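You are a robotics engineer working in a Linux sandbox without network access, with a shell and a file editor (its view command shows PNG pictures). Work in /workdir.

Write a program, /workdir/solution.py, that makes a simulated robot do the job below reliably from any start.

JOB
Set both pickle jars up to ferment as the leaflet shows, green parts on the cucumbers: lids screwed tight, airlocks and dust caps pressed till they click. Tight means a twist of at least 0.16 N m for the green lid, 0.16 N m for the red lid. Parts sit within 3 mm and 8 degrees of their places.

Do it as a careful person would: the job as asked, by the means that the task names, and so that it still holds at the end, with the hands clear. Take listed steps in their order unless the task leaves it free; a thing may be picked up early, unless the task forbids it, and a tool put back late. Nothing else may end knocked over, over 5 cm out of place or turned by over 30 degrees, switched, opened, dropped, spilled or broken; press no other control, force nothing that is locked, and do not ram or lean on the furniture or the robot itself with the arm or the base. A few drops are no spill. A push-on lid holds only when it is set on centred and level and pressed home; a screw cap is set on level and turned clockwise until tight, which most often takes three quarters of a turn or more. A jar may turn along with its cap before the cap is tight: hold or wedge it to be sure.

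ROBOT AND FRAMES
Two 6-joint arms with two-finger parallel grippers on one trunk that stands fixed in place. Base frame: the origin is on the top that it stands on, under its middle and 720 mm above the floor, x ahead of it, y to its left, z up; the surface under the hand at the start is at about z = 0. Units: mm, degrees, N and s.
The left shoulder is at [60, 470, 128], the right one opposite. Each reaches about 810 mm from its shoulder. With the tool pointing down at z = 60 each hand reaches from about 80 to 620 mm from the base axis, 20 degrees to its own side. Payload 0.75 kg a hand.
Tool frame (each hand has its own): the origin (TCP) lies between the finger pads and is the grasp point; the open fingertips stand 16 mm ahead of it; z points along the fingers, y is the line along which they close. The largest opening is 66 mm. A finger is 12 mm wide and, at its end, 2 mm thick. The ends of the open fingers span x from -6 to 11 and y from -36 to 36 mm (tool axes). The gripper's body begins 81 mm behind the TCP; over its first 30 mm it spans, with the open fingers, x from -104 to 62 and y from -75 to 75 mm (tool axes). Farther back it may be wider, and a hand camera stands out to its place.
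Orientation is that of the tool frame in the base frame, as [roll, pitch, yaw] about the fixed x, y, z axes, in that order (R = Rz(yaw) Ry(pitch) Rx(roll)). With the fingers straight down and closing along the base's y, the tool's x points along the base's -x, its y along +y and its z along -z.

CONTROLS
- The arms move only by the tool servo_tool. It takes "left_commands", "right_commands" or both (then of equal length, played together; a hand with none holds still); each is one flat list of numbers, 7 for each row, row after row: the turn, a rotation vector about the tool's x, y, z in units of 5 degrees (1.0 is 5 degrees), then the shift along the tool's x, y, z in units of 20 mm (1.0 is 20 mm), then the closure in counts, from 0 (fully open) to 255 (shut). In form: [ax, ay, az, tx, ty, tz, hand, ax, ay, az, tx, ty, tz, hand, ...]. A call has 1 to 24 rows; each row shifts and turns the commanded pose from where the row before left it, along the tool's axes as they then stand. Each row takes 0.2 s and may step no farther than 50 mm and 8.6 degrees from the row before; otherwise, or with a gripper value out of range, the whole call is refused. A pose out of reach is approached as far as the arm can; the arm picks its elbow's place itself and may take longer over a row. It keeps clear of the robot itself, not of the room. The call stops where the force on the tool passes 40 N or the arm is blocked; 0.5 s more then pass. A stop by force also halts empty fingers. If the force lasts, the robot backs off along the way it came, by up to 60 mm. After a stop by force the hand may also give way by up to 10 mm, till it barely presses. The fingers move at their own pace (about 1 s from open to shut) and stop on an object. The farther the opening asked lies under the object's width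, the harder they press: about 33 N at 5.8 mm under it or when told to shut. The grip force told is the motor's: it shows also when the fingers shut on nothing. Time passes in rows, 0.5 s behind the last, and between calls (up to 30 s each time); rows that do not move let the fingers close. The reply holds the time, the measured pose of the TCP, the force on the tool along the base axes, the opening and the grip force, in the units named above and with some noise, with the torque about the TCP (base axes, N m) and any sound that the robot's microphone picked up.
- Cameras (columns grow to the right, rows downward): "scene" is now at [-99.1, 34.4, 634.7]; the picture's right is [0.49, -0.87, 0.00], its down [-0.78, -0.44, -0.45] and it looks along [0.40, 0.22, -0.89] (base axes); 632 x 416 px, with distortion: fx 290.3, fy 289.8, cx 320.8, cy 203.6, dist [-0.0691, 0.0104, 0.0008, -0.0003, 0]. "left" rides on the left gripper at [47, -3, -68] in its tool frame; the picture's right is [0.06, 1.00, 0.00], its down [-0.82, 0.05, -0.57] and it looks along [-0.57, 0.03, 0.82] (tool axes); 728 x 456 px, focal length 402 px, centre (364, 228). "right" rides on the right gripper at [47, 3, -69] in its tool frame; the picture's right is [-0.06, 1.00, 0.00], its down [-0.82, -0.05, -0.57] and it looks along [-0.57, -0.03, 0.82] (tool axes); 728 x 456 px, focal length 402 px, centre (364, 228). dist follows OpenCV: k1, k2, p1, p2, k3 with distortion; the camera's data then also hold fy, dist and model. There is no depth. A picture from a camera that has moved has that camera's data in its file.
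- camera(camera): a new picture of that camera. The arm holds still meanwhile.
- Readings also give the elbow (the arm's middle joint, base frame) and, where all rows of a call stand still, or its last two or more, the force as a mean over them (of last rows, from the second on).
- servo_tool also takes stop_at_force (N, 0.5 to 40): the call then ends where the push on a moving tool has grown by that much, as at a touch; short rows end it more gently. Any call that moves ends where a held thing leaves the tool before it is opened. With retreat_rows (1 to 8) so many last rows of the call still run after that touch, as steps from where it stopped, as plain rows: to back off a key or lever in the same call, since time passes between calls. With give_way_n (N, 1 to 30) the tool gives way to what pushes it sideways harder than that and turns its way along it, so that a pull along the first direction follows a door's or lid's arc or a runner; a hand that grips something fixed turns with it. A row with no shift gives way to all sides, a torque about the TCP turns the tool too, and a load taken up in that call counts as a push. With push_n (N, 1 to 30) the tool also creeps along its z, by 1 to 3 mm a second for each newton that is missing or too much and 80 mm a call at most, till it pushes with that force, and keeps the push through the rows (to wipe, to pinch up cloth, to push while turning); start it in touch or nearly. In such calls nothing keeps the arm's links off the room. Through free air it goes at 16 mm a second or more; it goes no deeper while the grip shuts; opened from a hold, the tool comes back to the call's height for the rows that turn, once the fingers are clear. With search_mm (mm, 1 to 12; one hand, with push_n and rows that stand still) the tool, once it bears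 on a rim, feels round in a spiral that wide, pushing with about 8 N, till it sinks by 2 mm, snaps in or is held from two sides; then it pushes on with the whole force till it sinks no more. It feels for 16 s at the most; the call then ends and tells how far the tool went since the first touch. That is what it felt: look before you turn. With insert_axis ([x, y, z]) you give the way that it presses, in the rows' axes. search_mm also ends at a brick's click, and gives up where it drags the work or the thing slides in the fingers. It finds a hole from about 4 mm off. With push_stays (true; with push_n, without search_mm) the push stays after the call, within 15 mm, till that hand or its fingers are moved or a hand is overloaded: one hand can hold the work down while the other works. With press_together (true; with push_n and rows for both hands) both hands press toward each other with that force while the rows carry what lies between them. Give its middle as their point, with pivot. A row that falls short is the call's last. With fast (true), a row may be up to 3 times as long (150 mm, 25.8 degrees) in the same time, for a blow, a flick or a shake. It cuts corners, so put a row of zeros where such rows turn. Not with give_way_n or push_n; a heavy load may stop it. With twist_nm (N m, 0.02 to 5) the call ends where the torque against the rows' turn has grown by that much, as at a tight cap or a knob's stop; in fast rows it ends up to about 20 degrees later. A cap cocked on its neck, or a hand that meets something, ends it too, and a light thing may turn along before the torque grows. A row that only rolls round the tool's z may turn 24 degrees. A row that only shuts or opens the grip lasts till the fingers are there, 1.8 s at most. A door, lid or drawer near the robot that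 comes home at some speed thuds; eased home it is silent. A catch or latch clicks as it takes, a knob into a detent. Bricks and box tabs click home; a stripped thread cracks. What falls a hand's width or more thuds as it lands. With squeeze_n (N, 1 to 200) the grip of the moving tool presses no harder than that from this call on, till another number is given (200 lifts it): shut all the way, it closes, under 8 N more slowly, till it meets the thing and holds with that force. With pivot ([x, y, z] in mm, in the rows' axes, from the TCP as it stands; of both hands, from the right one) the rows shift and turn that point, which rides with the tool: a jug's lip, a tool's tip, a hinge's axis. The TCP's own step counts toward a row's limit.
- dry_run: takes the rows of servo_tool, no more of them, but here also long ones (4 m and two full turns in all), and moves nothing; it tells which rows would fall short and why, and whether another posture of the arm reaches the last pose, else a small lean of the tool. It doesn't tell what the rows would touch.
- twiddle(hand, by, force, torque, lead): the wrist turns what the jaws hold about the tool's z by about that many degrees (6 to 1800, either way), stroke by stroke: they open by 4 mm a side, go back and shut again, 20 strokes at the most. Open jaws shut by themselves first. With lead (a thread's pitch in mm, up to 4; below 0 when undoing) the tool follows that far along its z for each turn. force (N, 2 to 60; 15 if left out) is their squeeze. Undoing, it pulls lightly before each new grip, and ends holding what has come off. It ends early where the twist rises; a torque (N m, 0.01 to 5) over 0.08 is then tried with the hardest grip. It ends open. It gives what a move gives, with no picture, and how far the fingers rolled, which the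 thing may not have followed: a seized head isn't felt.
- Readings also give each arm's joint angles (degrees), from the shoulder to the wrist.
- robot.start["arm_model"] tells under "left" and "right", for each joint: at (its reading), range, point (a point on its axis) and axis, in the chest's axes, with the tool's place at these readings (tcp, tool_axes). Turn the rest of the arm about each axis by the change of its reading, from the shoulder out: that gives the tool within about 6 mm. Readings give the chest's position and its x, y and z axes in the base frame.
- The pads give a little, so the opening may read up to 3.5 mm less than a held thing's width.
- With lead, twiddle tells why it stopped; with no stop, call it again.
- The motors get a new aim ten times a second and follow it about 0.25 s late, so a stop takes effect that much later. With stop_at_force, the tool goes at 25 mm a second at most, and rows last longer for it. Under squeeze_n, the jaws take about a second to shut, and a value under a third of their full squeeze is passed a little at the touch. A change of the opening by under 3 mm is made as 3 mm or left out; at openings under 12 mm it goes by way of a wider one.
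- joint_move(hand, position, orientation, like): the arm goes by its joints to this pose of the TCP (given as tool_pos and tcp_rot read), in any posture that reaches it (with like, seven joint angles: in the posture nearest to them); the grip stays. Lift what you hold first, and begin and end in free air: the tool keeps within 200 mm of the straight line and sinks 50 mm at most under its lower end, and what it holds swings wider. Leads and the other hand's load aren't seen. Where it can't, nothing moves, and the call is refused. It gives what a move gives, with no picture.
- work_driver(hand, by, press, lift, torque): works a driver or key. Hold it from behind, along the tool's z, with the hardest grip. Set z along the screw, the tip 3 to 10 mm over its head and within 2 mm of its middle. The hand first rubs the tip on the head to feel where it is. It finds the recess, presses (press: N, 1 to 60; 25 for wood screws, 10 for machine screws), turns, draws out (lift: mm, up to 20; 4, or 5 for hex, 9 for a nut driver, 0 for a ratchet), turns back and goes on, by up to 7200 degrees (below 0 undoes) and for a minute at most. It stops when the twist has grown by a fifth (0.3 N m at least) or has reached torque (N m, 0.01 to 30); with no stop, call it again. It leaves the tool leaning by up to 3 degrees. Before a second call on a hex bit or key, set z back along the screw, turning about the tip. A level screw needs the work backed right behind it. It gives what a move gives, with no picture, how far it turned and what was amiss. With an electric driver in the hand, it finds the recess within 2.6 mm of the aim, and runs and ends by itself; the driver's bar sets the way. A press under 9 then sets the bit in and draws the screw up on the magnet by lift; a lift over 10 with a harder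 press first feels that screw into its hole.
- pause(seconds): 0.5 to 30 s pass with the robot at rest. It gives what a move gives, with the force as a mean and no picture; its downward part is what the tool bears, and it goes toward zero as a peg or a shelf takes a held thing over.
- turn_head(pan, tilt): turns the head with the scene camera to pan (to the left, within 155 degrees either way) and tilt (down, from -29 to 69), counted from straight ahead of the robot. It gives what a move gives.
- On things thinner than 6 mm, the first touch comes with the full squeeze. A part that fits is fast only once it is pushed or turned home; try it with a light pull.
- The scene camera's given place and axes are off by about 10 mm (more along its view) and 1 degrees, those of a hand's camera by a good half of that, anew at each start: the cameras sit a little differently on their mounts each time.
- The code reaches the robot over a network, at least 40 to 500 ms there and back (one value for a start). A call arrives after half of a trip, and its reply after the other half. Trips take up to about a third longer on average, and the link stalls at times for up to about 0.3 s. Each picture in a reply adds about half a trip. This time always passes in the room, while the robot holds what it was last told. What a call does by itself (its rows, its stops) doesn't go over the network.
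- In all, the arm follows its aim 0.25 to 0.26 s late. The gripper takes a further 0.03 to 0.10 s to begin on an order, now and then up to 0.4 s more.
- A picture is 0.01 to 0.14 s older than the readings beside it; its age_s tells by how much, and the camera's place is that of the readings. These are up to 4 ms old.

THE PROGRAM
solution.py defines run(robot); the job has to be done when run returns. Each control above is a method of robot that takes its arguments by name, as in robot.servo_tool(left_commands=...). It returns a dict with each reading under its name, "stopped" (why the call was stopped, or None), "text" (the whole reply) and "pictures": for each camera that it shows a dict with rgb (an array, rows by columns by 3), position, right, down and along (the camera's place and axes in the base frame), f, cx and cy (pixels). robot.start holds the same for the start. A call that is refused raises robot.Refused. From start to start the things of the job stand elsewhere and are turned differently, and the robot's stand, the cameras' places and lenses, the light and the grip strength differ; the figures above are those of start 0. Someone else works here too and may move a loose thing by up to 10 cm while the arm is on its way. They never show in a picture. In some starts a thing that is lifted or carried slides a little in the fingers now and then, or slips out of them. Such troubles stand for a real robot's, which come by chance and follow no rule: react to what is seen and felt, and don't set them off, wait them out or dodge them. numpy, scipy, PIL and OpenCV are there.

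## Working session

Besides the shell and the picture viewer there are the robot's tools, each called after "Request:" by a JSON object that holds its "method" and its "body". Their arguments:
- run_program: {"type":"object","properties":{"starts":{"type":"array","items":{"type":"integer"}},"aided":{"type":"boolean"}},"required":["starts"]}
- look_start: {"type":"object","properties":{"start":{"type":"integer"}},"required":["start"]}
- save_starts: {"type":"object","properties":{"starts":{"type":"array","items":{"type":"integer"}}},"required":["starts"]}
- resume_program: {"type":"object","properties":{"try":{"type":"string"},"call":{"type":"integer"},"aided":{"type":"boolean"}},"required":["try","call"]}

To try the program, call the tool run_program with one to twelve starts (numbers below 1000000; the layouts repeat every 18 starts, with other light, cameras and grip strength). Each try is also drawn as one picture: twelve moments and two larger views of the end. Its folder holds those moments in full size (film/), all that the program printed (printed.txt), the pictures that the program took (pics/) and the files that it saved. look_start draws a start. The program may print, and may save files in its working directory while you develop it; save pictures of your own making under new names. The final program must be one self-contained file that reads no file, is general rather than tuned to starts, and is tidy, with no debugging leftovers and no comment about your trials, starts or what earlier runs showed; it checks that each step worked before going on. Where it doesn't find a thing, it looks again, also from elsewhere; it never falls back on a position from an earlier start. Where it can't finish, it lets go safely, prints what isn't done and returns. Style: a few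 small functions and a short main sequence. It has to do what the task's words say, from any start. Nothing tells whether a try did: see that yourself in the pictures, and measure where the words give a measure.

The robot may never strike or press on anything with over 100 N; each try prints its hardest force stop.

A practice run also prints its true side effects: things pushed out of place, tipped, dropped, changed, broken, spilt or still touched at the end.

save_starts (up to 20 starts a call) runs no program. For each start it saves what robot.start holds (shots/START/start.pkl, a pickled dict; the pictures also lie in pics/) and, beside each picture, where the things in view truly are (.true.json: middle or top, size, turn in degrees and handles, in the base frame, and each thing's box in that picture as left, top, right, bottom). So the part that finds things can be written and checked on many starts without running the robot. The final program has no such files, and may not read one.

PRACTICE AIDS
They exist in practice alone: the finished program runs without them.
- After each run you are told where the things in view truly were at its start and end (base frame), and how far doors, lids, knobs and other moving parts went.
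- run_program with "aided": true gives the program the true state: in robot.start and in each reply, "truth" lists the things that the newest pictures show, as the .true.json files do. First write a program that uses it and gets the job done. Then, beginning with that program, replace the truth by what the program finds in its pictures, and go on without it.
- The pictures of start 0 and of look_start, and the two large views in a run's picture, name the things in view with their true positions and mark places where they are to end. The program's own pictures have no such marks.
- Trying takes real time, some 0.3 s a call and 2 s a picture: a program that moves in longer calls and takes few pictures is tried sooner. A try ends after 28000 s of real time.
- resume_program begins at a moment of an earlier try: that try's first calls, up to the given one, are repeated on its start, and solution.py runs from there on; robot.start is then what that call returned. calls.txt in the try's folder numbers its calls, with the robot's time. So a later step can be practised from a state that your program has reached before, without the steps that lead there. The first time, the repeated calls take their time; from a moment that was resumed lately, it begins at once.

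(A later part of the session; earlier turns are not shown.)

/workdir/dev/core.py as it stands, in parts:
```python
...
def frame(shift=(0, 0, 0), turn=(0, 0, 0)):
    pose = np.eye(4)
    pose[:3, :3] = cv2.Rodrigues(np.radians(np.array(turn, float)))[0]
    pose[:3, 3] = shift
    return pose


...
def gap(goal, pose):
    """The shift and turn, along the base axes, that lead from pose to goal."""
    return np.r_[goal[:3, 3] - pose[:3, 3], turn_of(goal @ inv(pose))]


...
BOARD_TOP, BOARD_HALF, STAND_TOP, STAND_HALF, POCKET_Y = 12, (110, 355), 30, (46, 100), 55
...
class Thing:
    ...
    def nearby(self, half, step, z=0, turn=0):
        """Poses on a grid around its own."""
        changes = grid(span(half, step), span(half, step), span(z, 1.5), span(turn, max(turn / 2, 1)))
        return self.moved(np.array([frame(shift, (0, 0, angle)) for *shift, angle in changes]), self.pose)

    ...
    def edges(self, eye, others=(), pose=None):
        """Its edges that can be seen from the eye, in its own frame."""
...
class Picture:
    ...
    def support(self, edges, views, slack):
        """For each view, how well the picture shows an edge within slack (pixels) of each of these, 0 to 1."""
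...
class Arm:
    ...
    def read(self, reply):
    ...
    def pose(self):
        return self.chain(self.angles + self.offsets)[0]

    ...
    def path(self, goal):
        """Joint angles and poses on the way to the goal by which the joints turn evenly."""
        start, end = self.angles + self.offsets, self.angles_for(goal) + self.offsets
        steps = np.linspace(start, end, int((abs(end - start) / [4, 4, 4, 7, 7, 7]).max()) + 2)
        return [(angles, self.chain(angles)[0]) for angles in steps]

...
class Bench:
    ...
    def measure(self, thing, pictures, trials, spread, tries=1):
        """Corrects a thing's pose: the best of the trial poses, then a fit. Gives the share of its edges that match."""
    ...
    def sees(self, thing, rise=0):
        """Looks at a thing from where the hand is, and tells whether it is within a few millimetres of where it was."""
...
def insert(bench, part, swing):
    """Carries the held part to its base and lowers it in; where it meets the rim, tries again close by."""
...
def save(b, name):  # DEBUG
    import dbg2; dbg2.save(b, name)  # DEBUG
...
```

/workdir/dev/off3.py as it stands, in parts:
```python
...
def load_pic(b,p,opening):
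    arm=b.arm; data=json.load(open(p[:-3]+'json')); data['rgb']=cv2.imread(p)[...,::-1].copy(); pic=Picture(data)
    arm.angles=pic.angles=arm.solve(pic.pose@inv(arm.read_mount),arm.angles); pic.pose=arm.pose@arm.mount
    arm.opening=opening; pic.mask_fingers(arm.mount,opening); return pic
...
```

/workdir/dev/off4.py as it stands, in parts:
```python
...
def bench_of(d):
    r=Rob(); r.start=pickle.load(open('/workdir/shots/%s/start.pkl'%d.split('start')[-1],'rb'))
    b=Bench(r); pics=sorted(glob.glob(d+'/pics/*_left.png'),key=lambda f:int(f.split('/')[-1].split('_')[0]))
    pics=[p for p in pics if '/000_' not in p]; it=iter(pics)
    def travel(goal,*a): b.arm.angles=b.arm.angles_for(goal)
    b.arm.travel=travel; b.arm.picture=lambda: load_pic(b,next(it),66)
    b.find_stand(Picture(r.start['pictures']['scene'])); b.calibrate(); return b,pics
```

```bash
cd /workdir && sed -n 850,1274p solution.py
```

```text
    def see_held(self):
        """Finds how the held part lies in the fingers now."""
        arm, part = self.arm, self.held
        picture = arm.picture()
        if not arm.holds:
            raise Failed(f"the {part.name} is not in the fingers")
        part.pose, tip = arm.pose @ self.in_hand, arm.pose @ frame(TIP)
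        held_length = part.top - carry(inv(self.in_hand), TIP)[2]
        slid = np.array([raised(tip @ frame((x, 0, 0), (0, pitch, 0)) @ inv(tip) @ part.pose, -drop)
                         for x, drop, pitch in grid(span(5, 1), np.arange(-4.5, held_length + 3, 1.5), span(18, 3))])
        fits = []
        for bonus, trials, tries in ((0.1, part.nearby(2, 1), 1), (0, slid, 20)):
            part.pose = arm.pose @ self.in_hand
            fits.append((self.measure(part, [picture], trials, FREE, tries) + bonus, part.pose))
        match, part.pose = best_of(fits)
        if match < 0.55:
            raise Failed(f"the {part.name} lies askew in the fingers")
        self.in_hand = inv(arm.pose) @ part.pose
        return picture

    def sees(self, thing, rise=0):
        """Looks at a thing from where the hand is, and tells whether it is within a few millimetres of where it was."""
        picture, before = self.arm.picture(), thing.pose
        trials = thing.nearby(6, 1, rise, 4 if thing.kind in ("jar", "stand") or tilt_of(before) > 45 else 0)
        match = self.measure(thing, [picture], trials, (2, 2, 0.5 + rise / 3, 0.01, 0.01, 2))
        if match < MATCH:
            thing.pose = before
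        return match >= MATCH

    def see(self, thing, rise=0):
        if not self.sees(thing, rise):
            raise Failed(f"the {thing.name} is not where it should be")


# ---------------------------------------------------------------- handling

# A lid or a cap is hooked on, so as not to jolt the jar: it comes down short of the middle and tipped (mm, degrees),
# its near edge going over the rim first, and is then drawn to the middle and levelled.
HOOKS = dict(lid=(1.8, 6), cap=(1.3, 9))
# The steps of that way: the height above the rim, and the shares that are left of the shortfall and of the tilt.
WAY_IN = [(7, 1, 1), (5.1, 1, 1), (3.2, 1, 1), (1.2, 1, 1), (-0.7, 1, 1), (-0.8, 0.3, 1), (-0.9, -0.4, 0.9),
          (-2.4, -0.3, 0.67), (-3.8, -0.15, 0.33), (-5.4, 0, 0)]
HOPS = [(0, 0), (0.7, 0), (0, 0.9), (0, -0.9), (-0.9, 0), (1.5, 0), (-1.6, 0)]      # shifts to try: back and aside


def base_of(bench, part):
    """The thing that a part goes onto."""
    kind = PARTS[part.kind].base
    return next((other for other in bench.parts if (other.kind, other.colour) == (kind, part.colour)), bench.stand)


def place_of(bench, part, height):
    """The pose of a part that high above the foot of its base."""
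    side = {"green": POCKET_Y, "red": -POCKET_Y}[part.colour] if part.kind == "jar" else 0
    return base_of(bench, part).pose @ frame((0, side, height))


def hover(bench, pose, height, turn=0):
    """Brings the empty hand over a place, upright and facing away from the shoulder but for the turn."""
    bench.go(pointing(carry(pose, (0, 0, height)), bench.arm.bearing(pose[:3, 3]) + turn))


def grasps(part, facing):
    """(cost, pose) of the ways to take a part. The cheapest keep the hand upright throughout, and facing that way."""
    height, fallen = PARTS[part.kind].grip, tilt_of(part.pose) > 45
    for heading in range(0, 360, 90 if part.kind == "jar" else 15):
        for lean in FALLEN_LEANS if fallen else LEANS:
            for depth in (4, 0, -2) if fallen else (0,):
                rise = max(height, part.top / 2) if fallen else height + 5 * abs(np.sin(np.radians(lean)))
                tool = part.pose @ pointing((0, 0, rise), heading, lean) @ frame((0, 0, depth) - TIP)
                if abs(tool[2, 1]) < 0.1:
                    slant, turn = max(abs(lean), 180 - tilt_of(tool)), abs(wrap(heading_of(tool) - facing))
                    yield slant + turn / 15 - 3 * depth, tool


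def pick(bench, part, swing):
    """Takes a loose part and lifts it a little."""
    arm, spec = bench.arm, PARTS[part.kind]
    in_jar = part.kind == "weight" and part.pose[2, 3] > LOW_PARTS
    options = list(grasps(part, arm.bearing(part.middle) + swing))
    grip = inv(part.pose) @ bench.choose(options, 70, [part, base_of(bench, part)] if in_jar else [part])
    bench.go(part.pose @ grip @ frame((0, 0, -50)))
    bench.see(part)
    if in_jar:
        arm.grip(spec.width + 7)
    goal = part.pose @ grip
    arm.settle(goal @ frame((0, 0, spec.grip - part.top - 6)), 1.2, TIP)
    arm.move(goal, 8)
    arm.settle(goal, 0.6, TIP)
    arm.grip(0)
    bench.held, bench.in_hand, bench.taken_at = part, inv(arm.pose) @ part.pose, part.pose
    arm.move(raised(goal, 30), 8)
    bench.see_held()


def lower(arm, goal, tip, start, end, lead=()):
    """Steps the tool through the lead's poses, then down from start to end, in mm above the goal.
    Gives the height at which it met something."""
    free_push, heights = -np.inf, np.linspace(start, end, int(np.ceil((start - end) / 1.9)) + 1)[1:]
    for step, pose in enumerate([*lead, *(raised(goal, height) for height in heights)]):
        arm.move(pose, 1, rest=2)
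        behind = gap(arm.pose @ frame(tip), pose @ frame(tip))[2]
        if step < 2:
            free_push = max(free_push, arm.push)
        elif arm.push > free_push + 4 and behind > 0.3 or behind > 4.5:
            return gap(arm.pose @ frame(tip), goal @ frame(tip))[2]
    return None


def aim_at(bench, part, turn):
    """Looks at the held part and past it, and gives the tool's pose that seats it, and whether its base showed."""
    base, picture = base_of(bench, part), bench.see_held()
    before = base.pose
    seen = base.kind == "airlock" and bench.measure(base, [picture], base.nearby(1.5, 0.5), LEVEL) > MATCH
    base.pose = base.pose if seen else before
    return place_of(bench, part, PARTS[part.kind].seat) @ turn @ inv(bench.in_hand), seen


def seating(bench, part, swing):
    """The tool's pose that seats the held part with room around the hand. A jar is turned as little as it can be."""
    spec, options = PARTS[part.kind], []
    seat = place_of(bench, part, spec.seat)
    facing = bench.arm.bearing(seat[:3, 3]) + swing
    for turn in range(0, 360, 90 if part.kind == "jar" else 10):
        pose = seat @ frame(turn=(0, 0, turn))
        tool = pose @ inv(bench.in_hand)
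        cost = turn_of(pose @ inv(part.pose))[2] if part.kind == "jar" else wrap(heading_of(tool) - facing)
        options.append((abs(cost) / 10, tool))
    stack = [bench.stand] + [other for other in bench.placed if other.colour == part.colour]
    return bench.choose(options, spec.entry - spec.seat + 20, stack)


def hangs_in(bench, part, goal, depth, turn):
    """Lowers the float into its cup as far as the fingers can follow, and centres it. Tells whether it went in."""
    arm, tip, fingers = bench.arm, bench.in_hand[:3, 3], carry(inv(bench.in_hand), bench.finger_tips())
    end = depth + 1.5 - fingers[norm(fingers[:, :2], axis=1) < 32, 2].min()
    arm.settle(raised(goal, depth + 7), 0.6, tip)
    met = lower(arm, goal, tip, depth + 7, end)
    if met is not None and met > end + 4:
        return False
    goal, seen = aim_at(bench, part, turn)
    if not seen:
        raise Failed("the airlock is not where it should be")
    arm.settle(raised(goal, end if met is None else met + 1), 0.4, bench.in_hand[:3, 3])
    return True


def goes_in(bench, part, goal, depth):
    """Lowers the held part onto its seat; a cap, whose touch would rock the jar, to just above it.
    Tells whether it got past the rim."""
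    arm, tip, (short, tilt) = bench.arm, bench.in_hand[:3, 3], HOOKS.get(part.kind, (0, 0))
    back = np.cross((0, 0, short), goal[:3, 1])
    first, *lead = (frame(a * back) @ raised(goal, depth + height) @ frame(tip, (0, -b * tilt, 0)) @ frame(-tip)
                    for height, a, b in WAY_IN)
    arm.settle(first, 0.6, tip)
    start = depth + WAY_IN[-1][0]
    met = lower(arm, goal, tip, start, start if part.kind == "cap" else -7, lead)
    if met is not None:
        return met < min(depth / 2, 4)
    if part.kind != "cap":
        raise Failed(f"the {part.name} meets nothing at its place")
    bench.see_held()
    return tilt_of(part.pose) < 5 and sits(bench, part, PARTS["cap"].seat)


def insert(bench, part, swing):
    """Carries the held part to its base and lowers it in; where it meets the rim, tries again close by."""
    spec, planned = PARTS[part.kind], seating(bench, part, swing)
    depth, turn = spec.entry - spec.seat, inv(place_of(bench, part, spec.seat)) @ planned @ bench.in_hand
    bench.go(raised(planned, depth + 16))
    for back, aside in HOPS:
        goal = aim_at(bench, part, turn)[0]
        if norm(gap(goal, planned)[3:]) > 20:
            raise Failed(f"the {part.name} has turned in the fingers")
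        aim = frame(np.cross((0, 0, back), goal[:3, 1]) + aside * goal[:3, 1]) @ goal
        if hangs_in(bench, part, aim, depth, turn) if part.kind == "float" else goes_in(bench, part, aim, depth):
            return
        bench.arm.move(raised(goal, depth + 14), 6)
    raise Failed(f"the {part.name} does not go in")


def let_go(bench, width, rise=45):
    """Opens the fingers a little, draws them up and opens them fully."""
    arm = bench.arm
    if bench.held:
        bench.held.pose = arm.pose @ bench.in_hand
    pose, bench.held = arm.pose, None
    arm.move(raised(pose, 0.5), 4)
    arm.grip(width)
    arm.move(raised(pose, min(rise, arm.headroom(pose))), 8)
    arm.anchor()
    arm.grip(66)


def find_on_base(bench, part, height):
    """Looks, if need be from other sides, for the part about that high on its base."""
    place = place_of(bench, part, height)
    for turn, rise in ((0, 1.5), (50, 1.5), (-30, 9)):
        part.pose = place
        hover(bench, place, part.top + 55, turn)
        if bench.sees(part, rise):
            if part.kind == "float":
                bench.sees(base_of(bench, part), rise)
            return
    raise Failed(f"the {part.name} is not to be seen on its place")


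def sits(bench, part, height, play=5):
    """Whether the part was last seen that high on its base, and within so much play of its middle."""
    miss = gap(part.pose, place_of(bench, part, height))[:3]
    return norm(miss) < 5 and norm(miss[:2]) < play


def press(arm, most):
    """Pushes down harder and harder, from where the tool stands. Tells whether something clicked."""
    pose = arm.pose
    for force in np.arange(6, most + 1, 2):
        if arm.clicked or arm.pose[2, 3] < pose[2, 3] - 4:
            break
        arm.move(pose, 2, rest=3, force=force)
    return arm.clicked


def touch(arm, part):
    """From above it, sets the shut fingertips on the middle of a part. Tells whether they met it."""
    face = PARTS[part.kind].face[0]
    goal = pointing(carry(part.pose, (0, 0, face)), arm.bearing(part.pose[:3, 3])) @ frame(-TIP)
    start = part.top - face + 7
    arm.grip(0)
    arm.move(raised(goal, start + 6), 12)
    arm.settle(raised(goal, start), 0.6, TIP)
    return lower(arm, goal, TIP, start, -6) is not None


def click_home(bench, part):
    """Presses a part home, unless it has clicked already."""
    if bench.arm.clicked:
        return
    hover(bench, part.pose, part.top + 55)
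    bench.see(part, 3)
    clicked = touch(bench.arm, part) and press(bench.arm, 36)
    let_go(bench, 0)
    if not clicked:
        raise Failed(f"the {part.name} does not click")


def centre(bench, part):
    """Draws the float, which hangs loose on the airlock's tube, to the middle."""
    arm, way = bench.arm, gap(base_of(bench, part).pose, part.pose)[:3] * (1, 1, 0)
    if touch(arm, part):
        arm.settle(frame(1.2 * way) @ raised(arm.pose, -1), 0.6, TIP)
    let_go(bench, 0)


def screw(bench, lid):
    """Turns the lid clockwise, stroke by stroke, until it takes well over the twist that is asked for."""
    arm, twists, firm = bench.arm, [], 0
    for _ in range(4):
        def grasp():
            return pointing(carry(lid.pose, (0, 0, PARTS["lid"].grip + TIP[2] + 1)), arm.bearing(lid.pose[:3, 3]) + 160)

        bench.go(raised(grasp(), 45))
        bench.see(lid, 4.5)
        arm.settle(raised(grasp(), 20), 1)
        arm.move(grasp(), 6)
        arm.settle(grasp(), 0.6)
        arm.grip(0)
        if abs(arm.opening - PARTS["lid"].width) > 4:
            raise Failed(f"the {lid.name} is not in the fingers")
        goal, twist = grasp(), 0
        while arm.angles[5] > arm.limits[5, 0] + 20 and firm < 4 and twist < 2 * TIGHT:
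            goal = goal @ frame(turn=(0, 0, np.interp(twist, (0.3 * TIGHT, 1.3 * TIGHT), (8, 2.5))))
            goal[2, 3] = arm.pose[2, 3] - (2 if twist > TIGHT / 2 else 0.5)
            arm.move(goal, rest=2)
            twists.append(arm.twist)
            twist = arm.twist - np.median(twists[:20])
            firm += twist > 1.5 * TIGHT
        lid.pose = raised(lid.pose, arm.pose[2, 3] - grasp()[2, 3])
        let_go(bench, 66)
        if firm >= 4 or twist >= 2 * TIGHT:
            return
    raise Failed(f"the {lid.name} does not get tight")


def set_down(bench, place, margin):
    """Lowers the held part onto a place on the ground, or as near as the hand gets, turned as suits it, and lets go."""
    arm, part, options = bench.arm, bench.held, []
    for turn, roll in grid(range(0, 360, 30), range(0, 360, 15)):
        pose = part.moved(frame(turn=(0, 0, turn)), place) @ frame(turn=(0, 0, roll)) @ inv(bench.in_hand)
        cost = norm(turn_of(pose @ inv(arm.pose))) / 10 + 200 * abs(pose[2, 1])
        options += [(cost + 3 * short, raised(pose, short)) for short in range(0, 60, 12)]
    goal = bench.choose(options, margin + 10)
    bench.go(raised(goal, margin + 5))
    arm.settle(raised(goal, margin), 0.6, TIP)
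    lower(arm, goal, TIP, margin, -10)
    let_go(bench, arm.opening + 7)


def bring(bench, part, swing):
    """Takes a loose part and sets it on its base. One that is upside down is only tipped over."""
    if tilt_of(part.pose) > 135:
        tipped = frame((*part.middle[:2], bench.ground(part.middle))) @ part.rest(48)
        pick(bench, part, swing)
        set_down(bench, tipped, 12)
        raise Failed(f"the {part.name} was upside down")
    hover(bench, place_of(bench, part, PARTS[part.kind].entry), 130 if part.kind == "jar" else 55)
    bench.see(base_of(bench, part), 1.5 * (part.kind != "jar"))
    pick(bench, part, swing)
    bench.arm.sounds = ""
    insert(bench, part, swing)
    if part.kind == "airlock":
        press(bench.arm, 24)
    let_go(bench, bench.arm.opening + 7)


def recover(bench):
    """Gets the hand free and empty, setting a held part back where it was taken from."""
    arm, margin = bench.arm, 12
    if bench.held and arm.holds:
        arm.move(raised(arm.pose, min(25, arm.headroom(arm.pose))), 6)
        try:
            bench.see_held()
        except Failed:
            margin = 35
    if bench.held and arm.holds:
        set_down(bench, bench.taken_at, margin)
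    else:
        let_go(bench, arm.opening + 7)


def put_on(bench, part, swing):
    """Brings a part to its base until it is seen to sit there. A weight and a float have nothing that centres them."""
    height = PARTS[part.kind].seat
    if part.pose is None:
        find_on_base(bench, part, height)
    for play in (1.4, 1.4, 1.4, 1.8, 2.3, 2.8):
        if sits(bench, part, height, play if part.kind in ("weight", "float") else 5):
            return
        if part.kind == "float" and sits(bench, part, height):
            centre(bench, part)
        else:
            bring(bench, part, swing)
        find_on_base(bench, part, height)
    raise Failed(f"the {part.name} does not sit on its place")


def look_again(bench, kind):
    """Finds all things afresh, and looks closely at the loose parts of this kind."""
    bench.survey()
    for part in bench.parts:
        if part.kind == kind != "jar" and part not in bench.placed and part.pose is not None:
            bench.examine(part)


def fit_part(bench, part):
    """Does one step of the leaflet for one jar, with new looks and tries after a mishap. Tells whether it worked."""
    home, bench.arm.sounds = PARTS[part.kind].home, ""
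    for attempt, swing in enumerate((0, 0, 0, 45, -45, 90, -90, 0)):
        try:
            if attempt:
                recover(bench)
                look_again(bench, part.kind)
            if part not in bench.placed:
                put_on(bench, part, swing)
                bench.placed.append(part)
            if part.kind in FINISH:
                FINISH[part.kind](bench, part)
                find_on_base(bench, part, home)
            if sits(bench, part, home):
                return True
            raise Failed(f"the {part.name} is not home")
        except bench.mishaps as mishap:
            print(f"{part.name}, try {attempt + 1}: {mishap}")
    recover(bench)
    return False


FINISH = dict(lid=screw, airlock=click_home, cap=click_home)


def look_around(bench):
    """Finds the stand, calibrates the hand's camera on it and finds the parts; failing that, looks from elsewhere."""
    robot, start = bench.robot, bench.arm.pose
    scene = robot.start["pictures"]["scene"]
    for pan, tilt in HEAD_TURNS:
        try:
            bench.find_stand(Picture(scene))
            pictures = bench.calibrate()
            bench.read_labels(pictures)
            bench.survey(pictures)
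            bench.fixtures += [(*part.pose[:2, 3], *SOCKET) for part in bench.parts
                               if part.kind == "airlock" and part.pose is not None]
            return
        except bench.mishaps as mishap:
            reason = mishap
            bench.arm.offsets, bench.arm.mount = np.zeros(6), bench.arm.read_mount
            bench.arm.travel(start, 0)
            robot.turn_head(pan=pan, tilt=tilt)
            scene = robot.camera(camera="scene")["pictures"]["scene"]
    raise reason


def give_up(bench):
    """Lowers what the hand still holds until it rests on something, and lets go."""
    arm = bench.arm
    with suppress(*bench.mishaps):
        if bench.held and arm.holds:
            lower(arm, arm.pose, TIP, 0, -arm.pose[2, 3])
        let_go(bench, arm.opening + 7)


def run(robot):
    bench = Bench(robot)
    to_do = list(bench.parts)
    try:
        look_around(bench)
        for part in bench.parts:
            is_next = part is next(other for other in to_do if other.colour == part.colour)
            if is_next and fit_part(bench, part):
                to_do.remove(part)
        hover(bench, bench.board.pose, 330)
    except bench.mishaps as mishap:
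        print("Stopped:", mishap)
        give_up(bench)
    print("Not done: " + ", ".join(part.name for part in to_do) if to_do else "Both jars are set up.")
```

```bash
cd /workdir && python3 - <<'E'
from PIL import Image, ImageDraw
import glob
names=['010','022','294','298','346','349','352','356','385','389','396','400']
ims=[]
for n in names:
    im=Image.open(f'runs/056_start601/pics/{n}_left.png').convert('RGB').resize((546,342))
    ImageDraw.Draw(im).text((5,5),n,fill=(255,255,0))
    ims.append(im)
W=Image.new('RGB',(546*3,342*4))
for i,im in enumerate(ims): W.paste(im,((i%3)*546,(i//3)*342))
W.save('/tmp/m601.png')
E
sed -n 285,400p runs/056_start601/calls.txt | cut -c1-150 | grep -n -i camera
```

```text
7:291 387.9 s camera
10:294 390.0 s camera
14:298 392.4 s camera
22:306 401.7 s camera
25:309 405.3 s camera
28:312 408.6 s camera
31:315 412.8 s camera
34:318 417.4 s camera
37:321 425.4 s camera
40:324 429.3 s camera
43:327 433.0 s camera
46:330 435.8 s camera
49:333 442.2 s camera
52:336 448.3 s camera
55:339 458.0 s camera
58:342 460.9 s camera
62:346 465.6 s camera
69:353 472.8 s camera
73:357 479.0 s camera
100:384 514.5 s camera
103:387 521.0 s camera
```

View /tmp/m601.png

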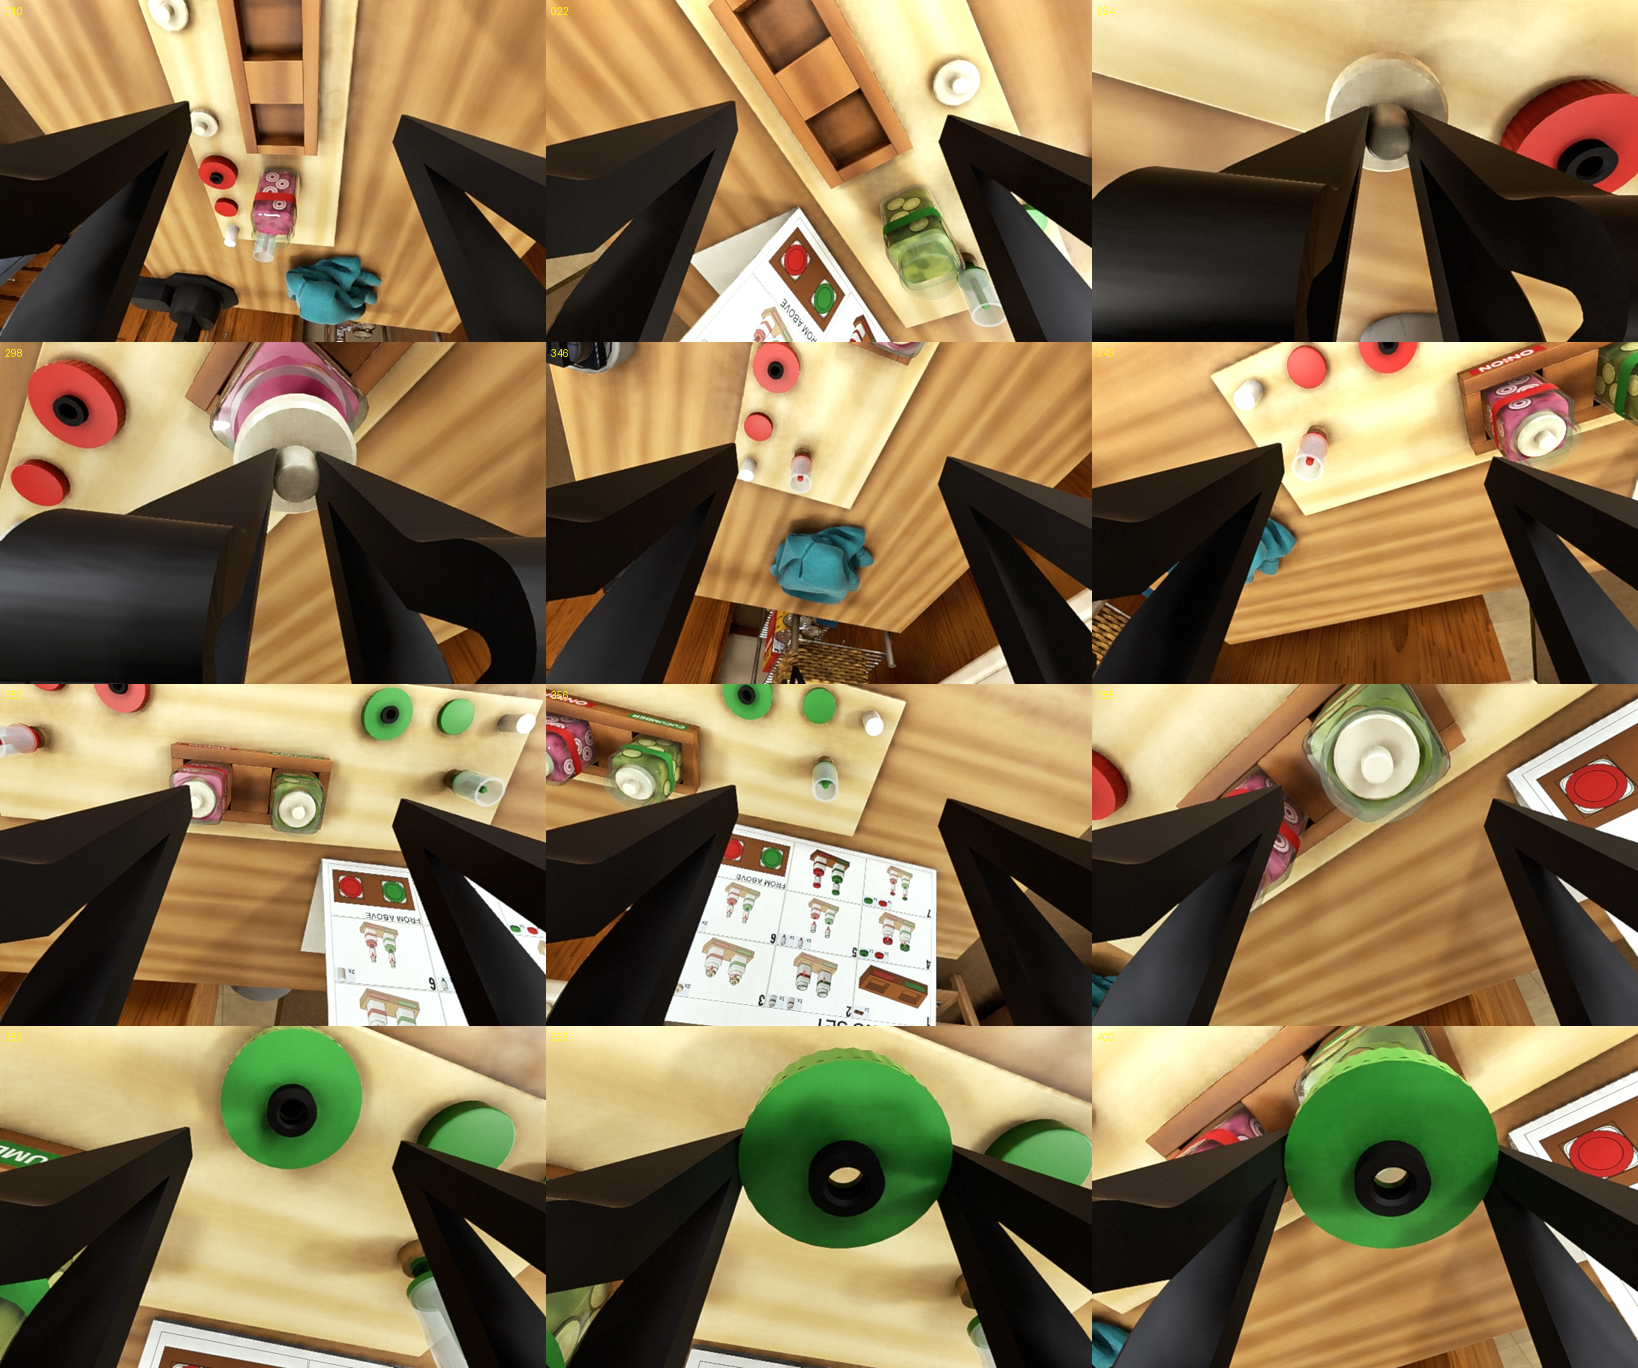

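```bash
cd /workdir && python3 - <<'E'
from PIL import Image, ImageDraw
names=['274','330','334','338','382','527']
ims=[]
for n in names:
    im=Image.open(f'runs/056_start601/pics/{n}_left.png').convert('RGB')
    ImageDraw.Draw(im).text((5,5),n,fill=(0,0,255))
    ims.append(im)
W=Image.new('RGB',(728*2,456*3))
for i,im in enumerate(ims): W.paste(im,((i%2)*728,(i//2)*456))
W.save('/tmp/m601b.png')
E
cat dev/off4.py; ls dev | tr '\n' ' '
```

```text
"""calibrates offline from a final (no debug) run's pictures"""
import sys; sys.path.insert(0,'/workdir/dev')
from off3 import *
class Rob:
    Refused=KeyError
    def joint_move(self,**k): raise KeyError
def bench_of(d):
    r=Rob(); r.start=pickle.load(open('/workdir/shots/%s/start.pkl'%d.split('start')[-1],'rb'))
    b=Bench(r); pics=sorted(glob.glob(d+'/pics/*_left.png'),key=lambda f:int(f.split('/')[-1].split('_')[0]))
    pics=[p for p in pics if '/000_' not in p]; it=iter(pics)
    def travel(goal,*a): b.arm.angles=b.arm.angles_for(goal)
    b.arm.travel=travel; b.arm.picture=lambda: load_pic(b,next(it),66)
    b.find_stand(Picture(r.start['pictures']['scene'])); b.calibrate(); return b,pics
__pycache__ a1.py a2.py a3.py a4.py a5.py a6.py a7.py build.py chk.py core.py core_020.py core_023.py core_025.py core_041.py core_044.py core_046.py core_047.py core_055.py core_056.py core_old.py dbg.py dbg2.py det.py exp.py exp2.py exp3.py exp4.py exp5.py exp6.py final_047.py final_056.py lg.sh lib.py mont.py off.py off2.py off3.py off4.py summ.py t1.py t2.py t3.py vis.py zs.py 
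```

View /tmp/m601b.png

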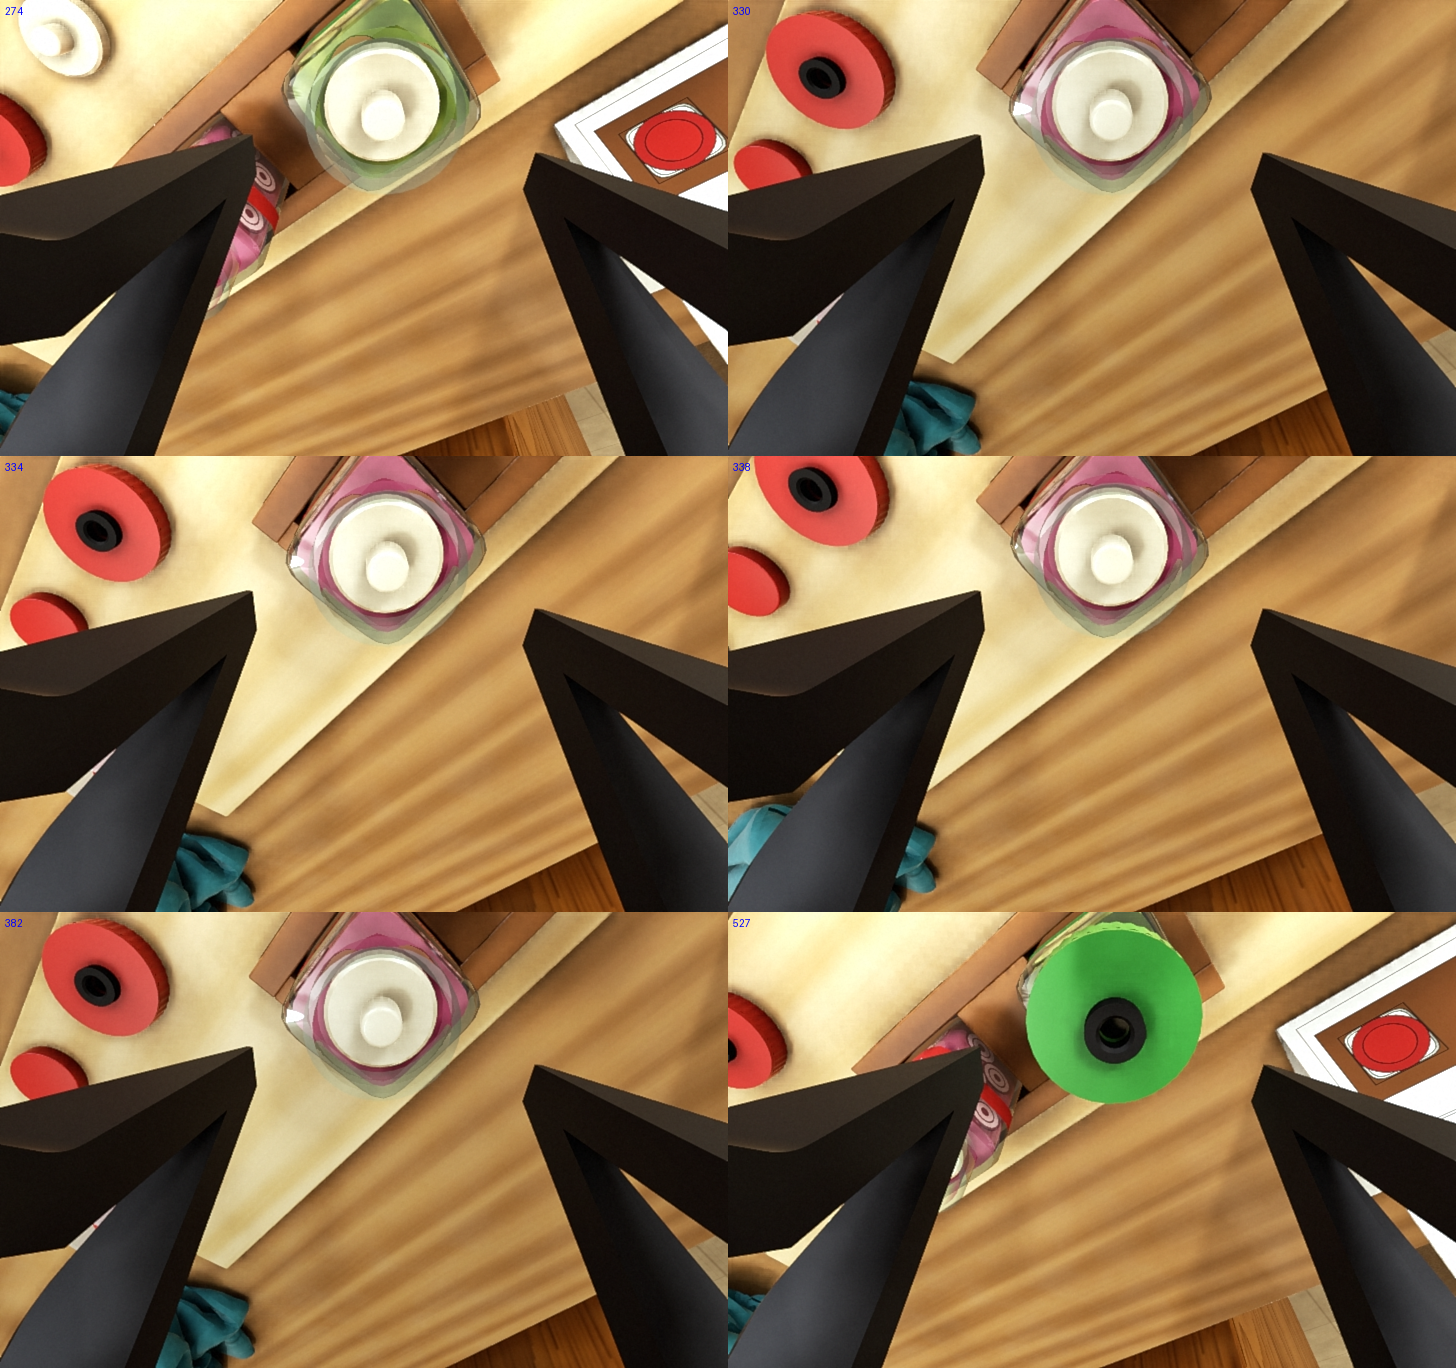

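```bash
cd /workdir && cat dev/off3.py | head -60; ls -d runs/056_*; ls shots/601; python3 - <<'E'
import json,glob
f=glob.glob('/workdir/shots/601/pics/*scene*.true.json')
print(f)
print(open(f[0]).read()[:1500] if f else '')
E
```

```text
"""all 'see'/'held' pictures of a run, with priors from the log"""
import sys,glob,json,re,pickle,cv2,numpy as np
sys.path.insert(0,'/workdir/dev')
import core
from core import *
np.set_printoptions(suppress=True, linewidth=200, precision=2)
core.log=lambda *a:None; core.show=lambda *a:None
def load_pic(b,p,opening):
    arm=b.arm; data=json.load(open(p[:-3]+'json')); data['rgb']=cv2.imread(p)[...,::-1].copy(); pic=Picture(data)
    arm.angles=pic.angles=arm.solve(pic.pose@inv(arm.read_mount),arm.angles); pic.pose=arm.pose@arm.mount
    arm.opening=opening; pic.mask_fingers(arm.mount,opening); return pic
def sees(d,want=lambda c,k:True):
    b=pickle.load(open(d+'/state_green_jar.pkl','rb'))
    ov=[f for f in sorted(glob.glob(d+'/ov*')) if f.endswith('_see.jpg')]
    pics=sorted(glob.glob(d+'/pics/*_left.png'),key=lambda f:int(f.split('/')[-1].split('_')[0]))
    small=np.array([cv2.resize(cv2.imread(p),(91,57),interpolation=cv2.INTER_AREA).astype(float) for p in pics])
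    A=open(d+'/dbg.txt').readlines(); L=[(A[i-1],l) for i,l in enumerate(A) if l.startswith('   AT ')]
    assert len(L)==len(ov),(len(L),len(ov))
    k0=0
    for f,(m,l) in zip(ov,L):
        w=f.split('/')[-1][6:-4].split('_'); c,k=(w[0],w[1]) if len(w)==3 else ('',w[0])
        s=cv2.resize(cv2.imread(f),(91,57),interpolation=cv2.INTER_AREA).astype(float)
        k0=k0+np.median(abs(small[k0:]-s).reshape(len(small)-k0,-1),axis=1).argmin()
        if not want(c,k): continue
        vec=lambda t:np.array(re.findall(r'\[(.*?)\]',t)[0].split(),float)
        b.held=None
        yield b,c,k,load_pic(b,pics[k0],66),vec(l)-vec(m)[:3],vec(l),float(l.split()[-1])
runs/056_start600
runs/056_start601
runs/056_start602
runs/056_start603
runs/056_start604
runs/056_start605
runs/056_start606
runs/056_start607
runs/056_start608
runs/056_start609
runs/056_start610
runs/056_start611
pics
start.pkl
['/workdir/shots/601/pics/000_scene.true.json']
{"time_s": 0.0, "things": [{"name": "cucumber jar", "centre": [320.0, 365.0, 65.0], "size": [58.0, 58.0, 105.0], "yaw": -90.0, "tilt": 0, "foot_top_z": [12.0, 117.0], "box": [257, 147, 293, 199]}, {"name": "pickle weight", "centre": [225.0, 255.0, 24.0], "size": [40.0, 40.0, 23.0], "yaw": -90.0, "tilt": 0, "foot_top_z": [12.0, 35.0], "box": [287, 229, 307, 248]}, {"name": "airlock float", "centre": [220.0, 503.0, 29.0], "size": [22.0, 22.0, 34.0], "yaw": -90.0, "tilt": 0, "foot_top_z": [12.0, 46.0], "box": [193, 181, 206, 198]}, {"name": "onion jar", "centre": [320.0, 5.0, 65.0], "size": [58.0, 58.0, 105.0], "yaw": -90.0, "tilt": 0, "foot_top_z": [12.0, 117.0], "box": [413, 217, 459, 273]}, {"name": "pickle weight", "centre": [225.0, 115.0, 24.0], "size": [40.0, 40.0, 23.0], "yaw": -90.0, "tilt": 0, "foot_top_z": [12.0, 35.0], "box": [349, 259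, 371, 280]}, {"name": "airlock float", "centre": [220.0, -133.0, 29.0], "size": [22.0, 22.0, 34.0], "yaw": -90.0, "tilt": 0, "foot_top_z": [12.0, 46.0], "box": [478, 322, 498, 341]}, {"name": "green lid", "centre": [226.0, 345.0, 24.0], "size": [59.0, 59.0, 23.0], "yaw": -90.0, "tilt": 0, "foot_top_z": [12.0, 35.0], "box": [246, 206, 274, 233]}, {"name": "green airlock", "centre": [295.0, 460.0, 51.0], "size": [34.0, 34.0, 78.0], "yaw": -90.0, "tilt": 0, "foot_top_z": [12.0, 90.0], "box": [222, 150, 243, 180]}, {"name": "green dust cap", "centre": [220.0, 433.0, 18.0], "size": [41.0, 41.0, 11.0], "yaw": -90.0, "tilt": 0, "foot_top_z": [
```

```bash
cd /workdir && cat > dev/off5.py <<'E'
"""weights against their jars, from the empty-handed pictures of a final run"""
import sys; sys.path.insert(0,'/workdir/dev')
from off4 import *
for d in sys.argv[1:]:
    b,pics=bench_of(d); b.held=None
    stand=b.stand.pose.copy(); out={1:[],-1:[]}
    for p in pics:
        n=int(p.split('/')[-1].split('_')[0])
        if n<150 or n>700: continue
        try: pic=load_pic(b,p,66)
        except Failed: continue
        tool=b.arm.pose
        for s in (1,-1):
            jp=stand@frame((0,s*POCKET_Y,10))
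            rel=tool[:3,3]-jp[:3,3]
            if norm(rel[:2])>8 or not 150<rel[2]<168: continue
            jar=Thing('jar'); jar.pose=jp
            mj=b.measure(jar,[pic],jar.nearby(6,1,1.5,4),(2,2,1,.01,.01,2))
            w=Thing('weight'); w.pose=jar.pose@frame((0,0,80.5))
            mw=b.measure(w,[pic],w.nearby(4,1,0),(2,2,.3,.01,.01,2),5)
            g=gap(w.pose,jar.pose@frame((0,0,80.5)))[:3]
            if mj>.5 and mw>.6: out[s].append('%d: %.1f mm (dz %.1f, match %.2f/%.2f)'%(n,norm(g[:2]),g[2],mj,mw))
    print(d)
    for s in out: print('  ',s,' | '.join(out[s]))
    sys.stdout.flush()
E
(python3 dev/off5.py runs/056_start60[0-5] > /tmp/w_a.txt 2>&1 &  python3 dev/off5.py runs/056_start60[6-9] runs/056_start61* > /tmp/w_b.txt 2>&1; wait); cat /tmp/w_a.txt /tmp/w_b.txt
```

```text
runs/056_start600
   1 243: 0.2 mm (dz -0.0, match 0.80/0.68) | 305: 0.2 mm (dz -0.0, match 0.77/0.70)
   -1 302: 1.4 mm (dz -0.1, match 0.85/0.71) | 459: 1.3 mm (dz -0.0, match 0.80/0.73)
runs/056_start601
   1 217: 1.7 mm (dz -0.0, match 0.81/0.75) | 220: 1.7 mm (dz -0.0, match 0.79/0.73) | 224: 1.6 mm (dz 0.0, match 0.83/0.71) | 274: 0.6 mm (dz -0.0, match 0.81/0.65) | 385: 0.6 mm (dz 0.0, match 0.86/0.72)
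   -1 330: 0.4 mm (dz 0.1, match 0.79/0.76) | 334: 0.4 mm (dz 0.1, match 0.77/0.73) | 338: 0.4 mm (dz 0.1, match 0.83/0.72) | 382: 0.4 mm (dz 0.1, match 0.77/0.75) | 530: 0.4 mm (dz 0.1, match 0.76/0.71)
runs/056_start602
   1 230: 2.1 mm (dz 0.1, match 0.80/0.77) | 233: 2.2 mm (dz 0.1, match 0.79/0.78) | 237: 2.1 mm (dz 0.1, match 0.79/0.78) | 286: 0.3 mm (dz -0.0, match 0.84/0.77) | 354: 0.3 mm (dz -0.0, match 0.84/0.77)
   -1 351: 0.4 mm (dz 0.0, match 0.77/0.79) | 505: 0.4 mm (dz 0.1, match 0.77/0.77)
runs/056_start603
   1 230: 1.1 mm (dz 0.0, match 0.80/0.77) | 292: 1.1 mm (dz 0.0, match 0.83/0.78)
   -1 289: 0.7 mm (dz 0.1, match 0.78/0.80) | 437: 0.8 mm (dz 0.1, match 0.75/0.79)
runs/056_start604
   1 222: 1.5 mm (dz -0.0, match 0.73/0.72) | 281: 1.6 mm (dz -0.0, match 0.78/0.69)
   -1 278: 0.8 mm (dz 0.0, match 0.78/0.71) | 428: 0.8 mm (dz 0.1, match 0.77/0.75)
runs/056_start605
   1 229: 1.8 mm (dz 0.0, match 0.76/0.69) | 233: 1.8 mm (dz 0.1, match 0.79/0.72) | 237: 1.8 mm (dz 0.1, match 0.67/0.71) | 284: 1.0 mm (dz 0.1, match 0.77/0.69) | 345: 1.0 mm (dz 0.0, match 0.79/0.71)
   -1 342: 0.6 mm (dz 0.1, match 0.81/0.72) | 485: 0.6 mm (dz 0.1, match 0.79/0.74)
runs/056_start606
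   1 227: 0.9 mm (dz 0.0, match 0.78/0.75) | 287: 1.0 mm (dz 0.1, match 0.77/0.75)
   -1 284: 1.1 mm (dz 0.1, match 0.78/0.74) | 433: 1.1 mm (dz 0.1, match 0.77/0.79)
runs/056_start607
   1 227: 0.8 mm (dz 0.0, match 0.80/0.75) | 290: 0.8 mm (dz 0.1, match 0.79/0.72)
   -1 287: 0.2 mm (dz 0.0, match 0.76/0.74) | 433: 0.2 mm (dz 0.1, match 0.73/0.73)
runs/056_start608
   1 222: 1.0 mm (dz -0.1, match 0.75/0.66) | 286: 1.0 mm (dz -0.1, match 0.73/0.63)
   -1 283: 0.7 mm (dz 0.0, match 0.75/0.65) | 437: 0.8 mm (dz -0.1, match 0.77/0.71)
runs/056_start609
   1 241: 1.7 mm (dz 0.0, match 0.75/0.74) | 244: 1.6 mm (dz 0.1, match 0.72/0.78) | 249: 1.7 mm (dz 0.0, match 0.77/0.76) | 300: 0.3 mm (dz -0.0, match 0.78/0.77) | 361: 0.4 mm (dz -0.0, match 0.78/0.74)
   -1 358: 1.3 mm (dz 0.0, match 0.74/0.79) | 508: 1.3 mm (dz -0.0, match 0.75/0.77)
runs/056_start610
   1 241: 1.4 mm (dz 0.0, match 0.77/0.76) | 244: 1.5 mm (dz 0.1, match 0.74/0.74) | 248: 1.5 mm (dz 0.1, match 0.81/0.71) | 301: 0.7 mm (dz 0.0, match 0.78/0.66) | 497: 0.7 mm (dz 0.0, match 0.75/0.75)
   -1 365: 1.6 mm (dz 0.0, match 0.82/0.78) | 368: 1.6 mm (dz 0.0, match 0.84/0.78) | 372: 1.6 mm (dz 0.2, match 0.85/0.80) | 434: 1.7 mm (dz 0.1, match 0.81/0.80) | 437: 1.7 mm (dz 0.1, match 0.81/0.80) | 441: 1.7 mm (dz 0.1, match 0.86/0.80) | 494: 0.8 mm (dz 0.1, match 0.84/0.82) | 647: 0.8 mm (dz 0.1, match 0.82/0.73)
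runs/056_start611
   1 235: 0.4 mm (dz 0.1, match 0.79/0.68) | 294: 0.4 mm (dz -0.0, match 0.76/0.70)
   -1 291: 0.9 mm (dz -0.0, match 0.82/0.70) | 452: 0.9 mm (dz -0.0, match 0.81/0.69)
```

```bash
cd /workdir && cat > dev/off6.py <<'E'
import sys; sys.path.insert(0,'/workdir/dev')
from off4 import *
d='runs/056_start601'
b,pics=bench_of(d); b.held=None
P=lambda n:[p for p in pics if int(p.split('/')[-1].split('_')[0])==n][0]
def pic(n):
    q=load_pic(b,P(n),66); b.arm.picture=lambda:q; return q
jar=Thing('jar','red'); jar.pose=b.stand.pose@frame((0,-POCKET_Y,10))
if jar.pose[1,3]>b.stand.pose[1,3]: jar.pose=b.stand.pose@frame((0,POCKET_Y,10))
nominal=jar.pose.copy()
pic(277); print('277 jar',b.sees(jar,1.5),gap(jar.pose,nominal)[:3])
w=Thing('weight','red'); place=jar.pose@frame((0,0,80.5)); w.pose=place
pic(330); print('330 weight',b.sees(w,1.5),gap(w.pose,place)[:3])
pic(334); print('334 jar',b.sees(jar,1.5),gap(jar.pose,nominal)[:3])
place=jar.pose@frame((0,0,80.5))
pic(338); print('338 weight',b.sees(w,0),gap(w.pose,place)[:3])
w.pose=place
pic(382); print('382 weight',b.sees(w,1.5),gap(w.pose,place)[:3])
for n in (330,338,382):
    q=pic(n); w.pose=place
    trials=w.nearby(6,1,1.5); edges=w.edges(q.pose[:3,3],[None],w.pose)
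    score=q.support(edges,inv(q.pose)@trials,2).sum(1)
    for k in np.argsort(-score)[:5]:
        w.pose=place; m=b.measure(w,[q],trials[k:k+1],(2,2,1,.01,.01,2))
        print(n,'trial',gap(trials[k],place)[:3],'score %.1f'%score[k],'->',gap(w.pose,place)[:3],'match %.2f'%m)
E
python3 dev/off6.py
```

```text
277 jar True [-0.4  -0.16  0.28]
330 weight True [-1.    0.99  2.23]
334 jar True [-0.23 -0.33  0.32]
338 weight False [-1.17  1.16  2.19]
382 weight True [-0.23  0.51  0.44]
330 trial [0. 0. 0.] score 114.7 -> [-0.25  0.36  0.27] match 0.75
330 trial [-1.   1.   1.5] score 113.1 -> [-0.28  0.39  0.42] match 0.75
330 trial [ 0.   0.  -1.5] score 112.6 -> [-0.22  0.33  0.11] match 0.75
330 trial [0.  1.  1.5] score 112.0 -> [-0.27  0.39  0.43] match 0.75
330 trial [0. 1. 0.] score 108.2 -> [-0.25  0.36  0.28] match 0.75
338 trial [0.  1.  1.5] score 117.1 -> [-0.02  0.42  0.42] match 0.72
338 trial [0. 0. 0.] score 116.5 -> [0.02 0.39 0.21] match 0.71
338 trial [-1.   1.   1.5] score 112.8 -> [-1.02  1.2   2.42] match 0.47
338 trial [ 1.   0.  -1.5] score 112.5 -> [0.06 0.36 0.  ] match 0.72
338 trial [0.  0.  1.5] score 112.1 -> [-0.02  0.42  0.4 ] match 0.71
382 trial [0. 0. 0.] score 115.6 -> [-0.23  0.51  0.44] match 0.75
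382 trial [0.  1.  1.5] score 114.2 -> [-0.26  0.55  0.65] match 0.76
382 trial [-1.   1.   1.5] score 113.6 -> [-0.26  0.55  0.64] match 0.77
382 trial [ 0.   0.  -1.5] score 113.0 -> [-0.19  0.48  0.25] match 0.76
382 trial [0. 1. 0.] score 110.0 -> [-0.23  0.52  0.44] match 0.75
```

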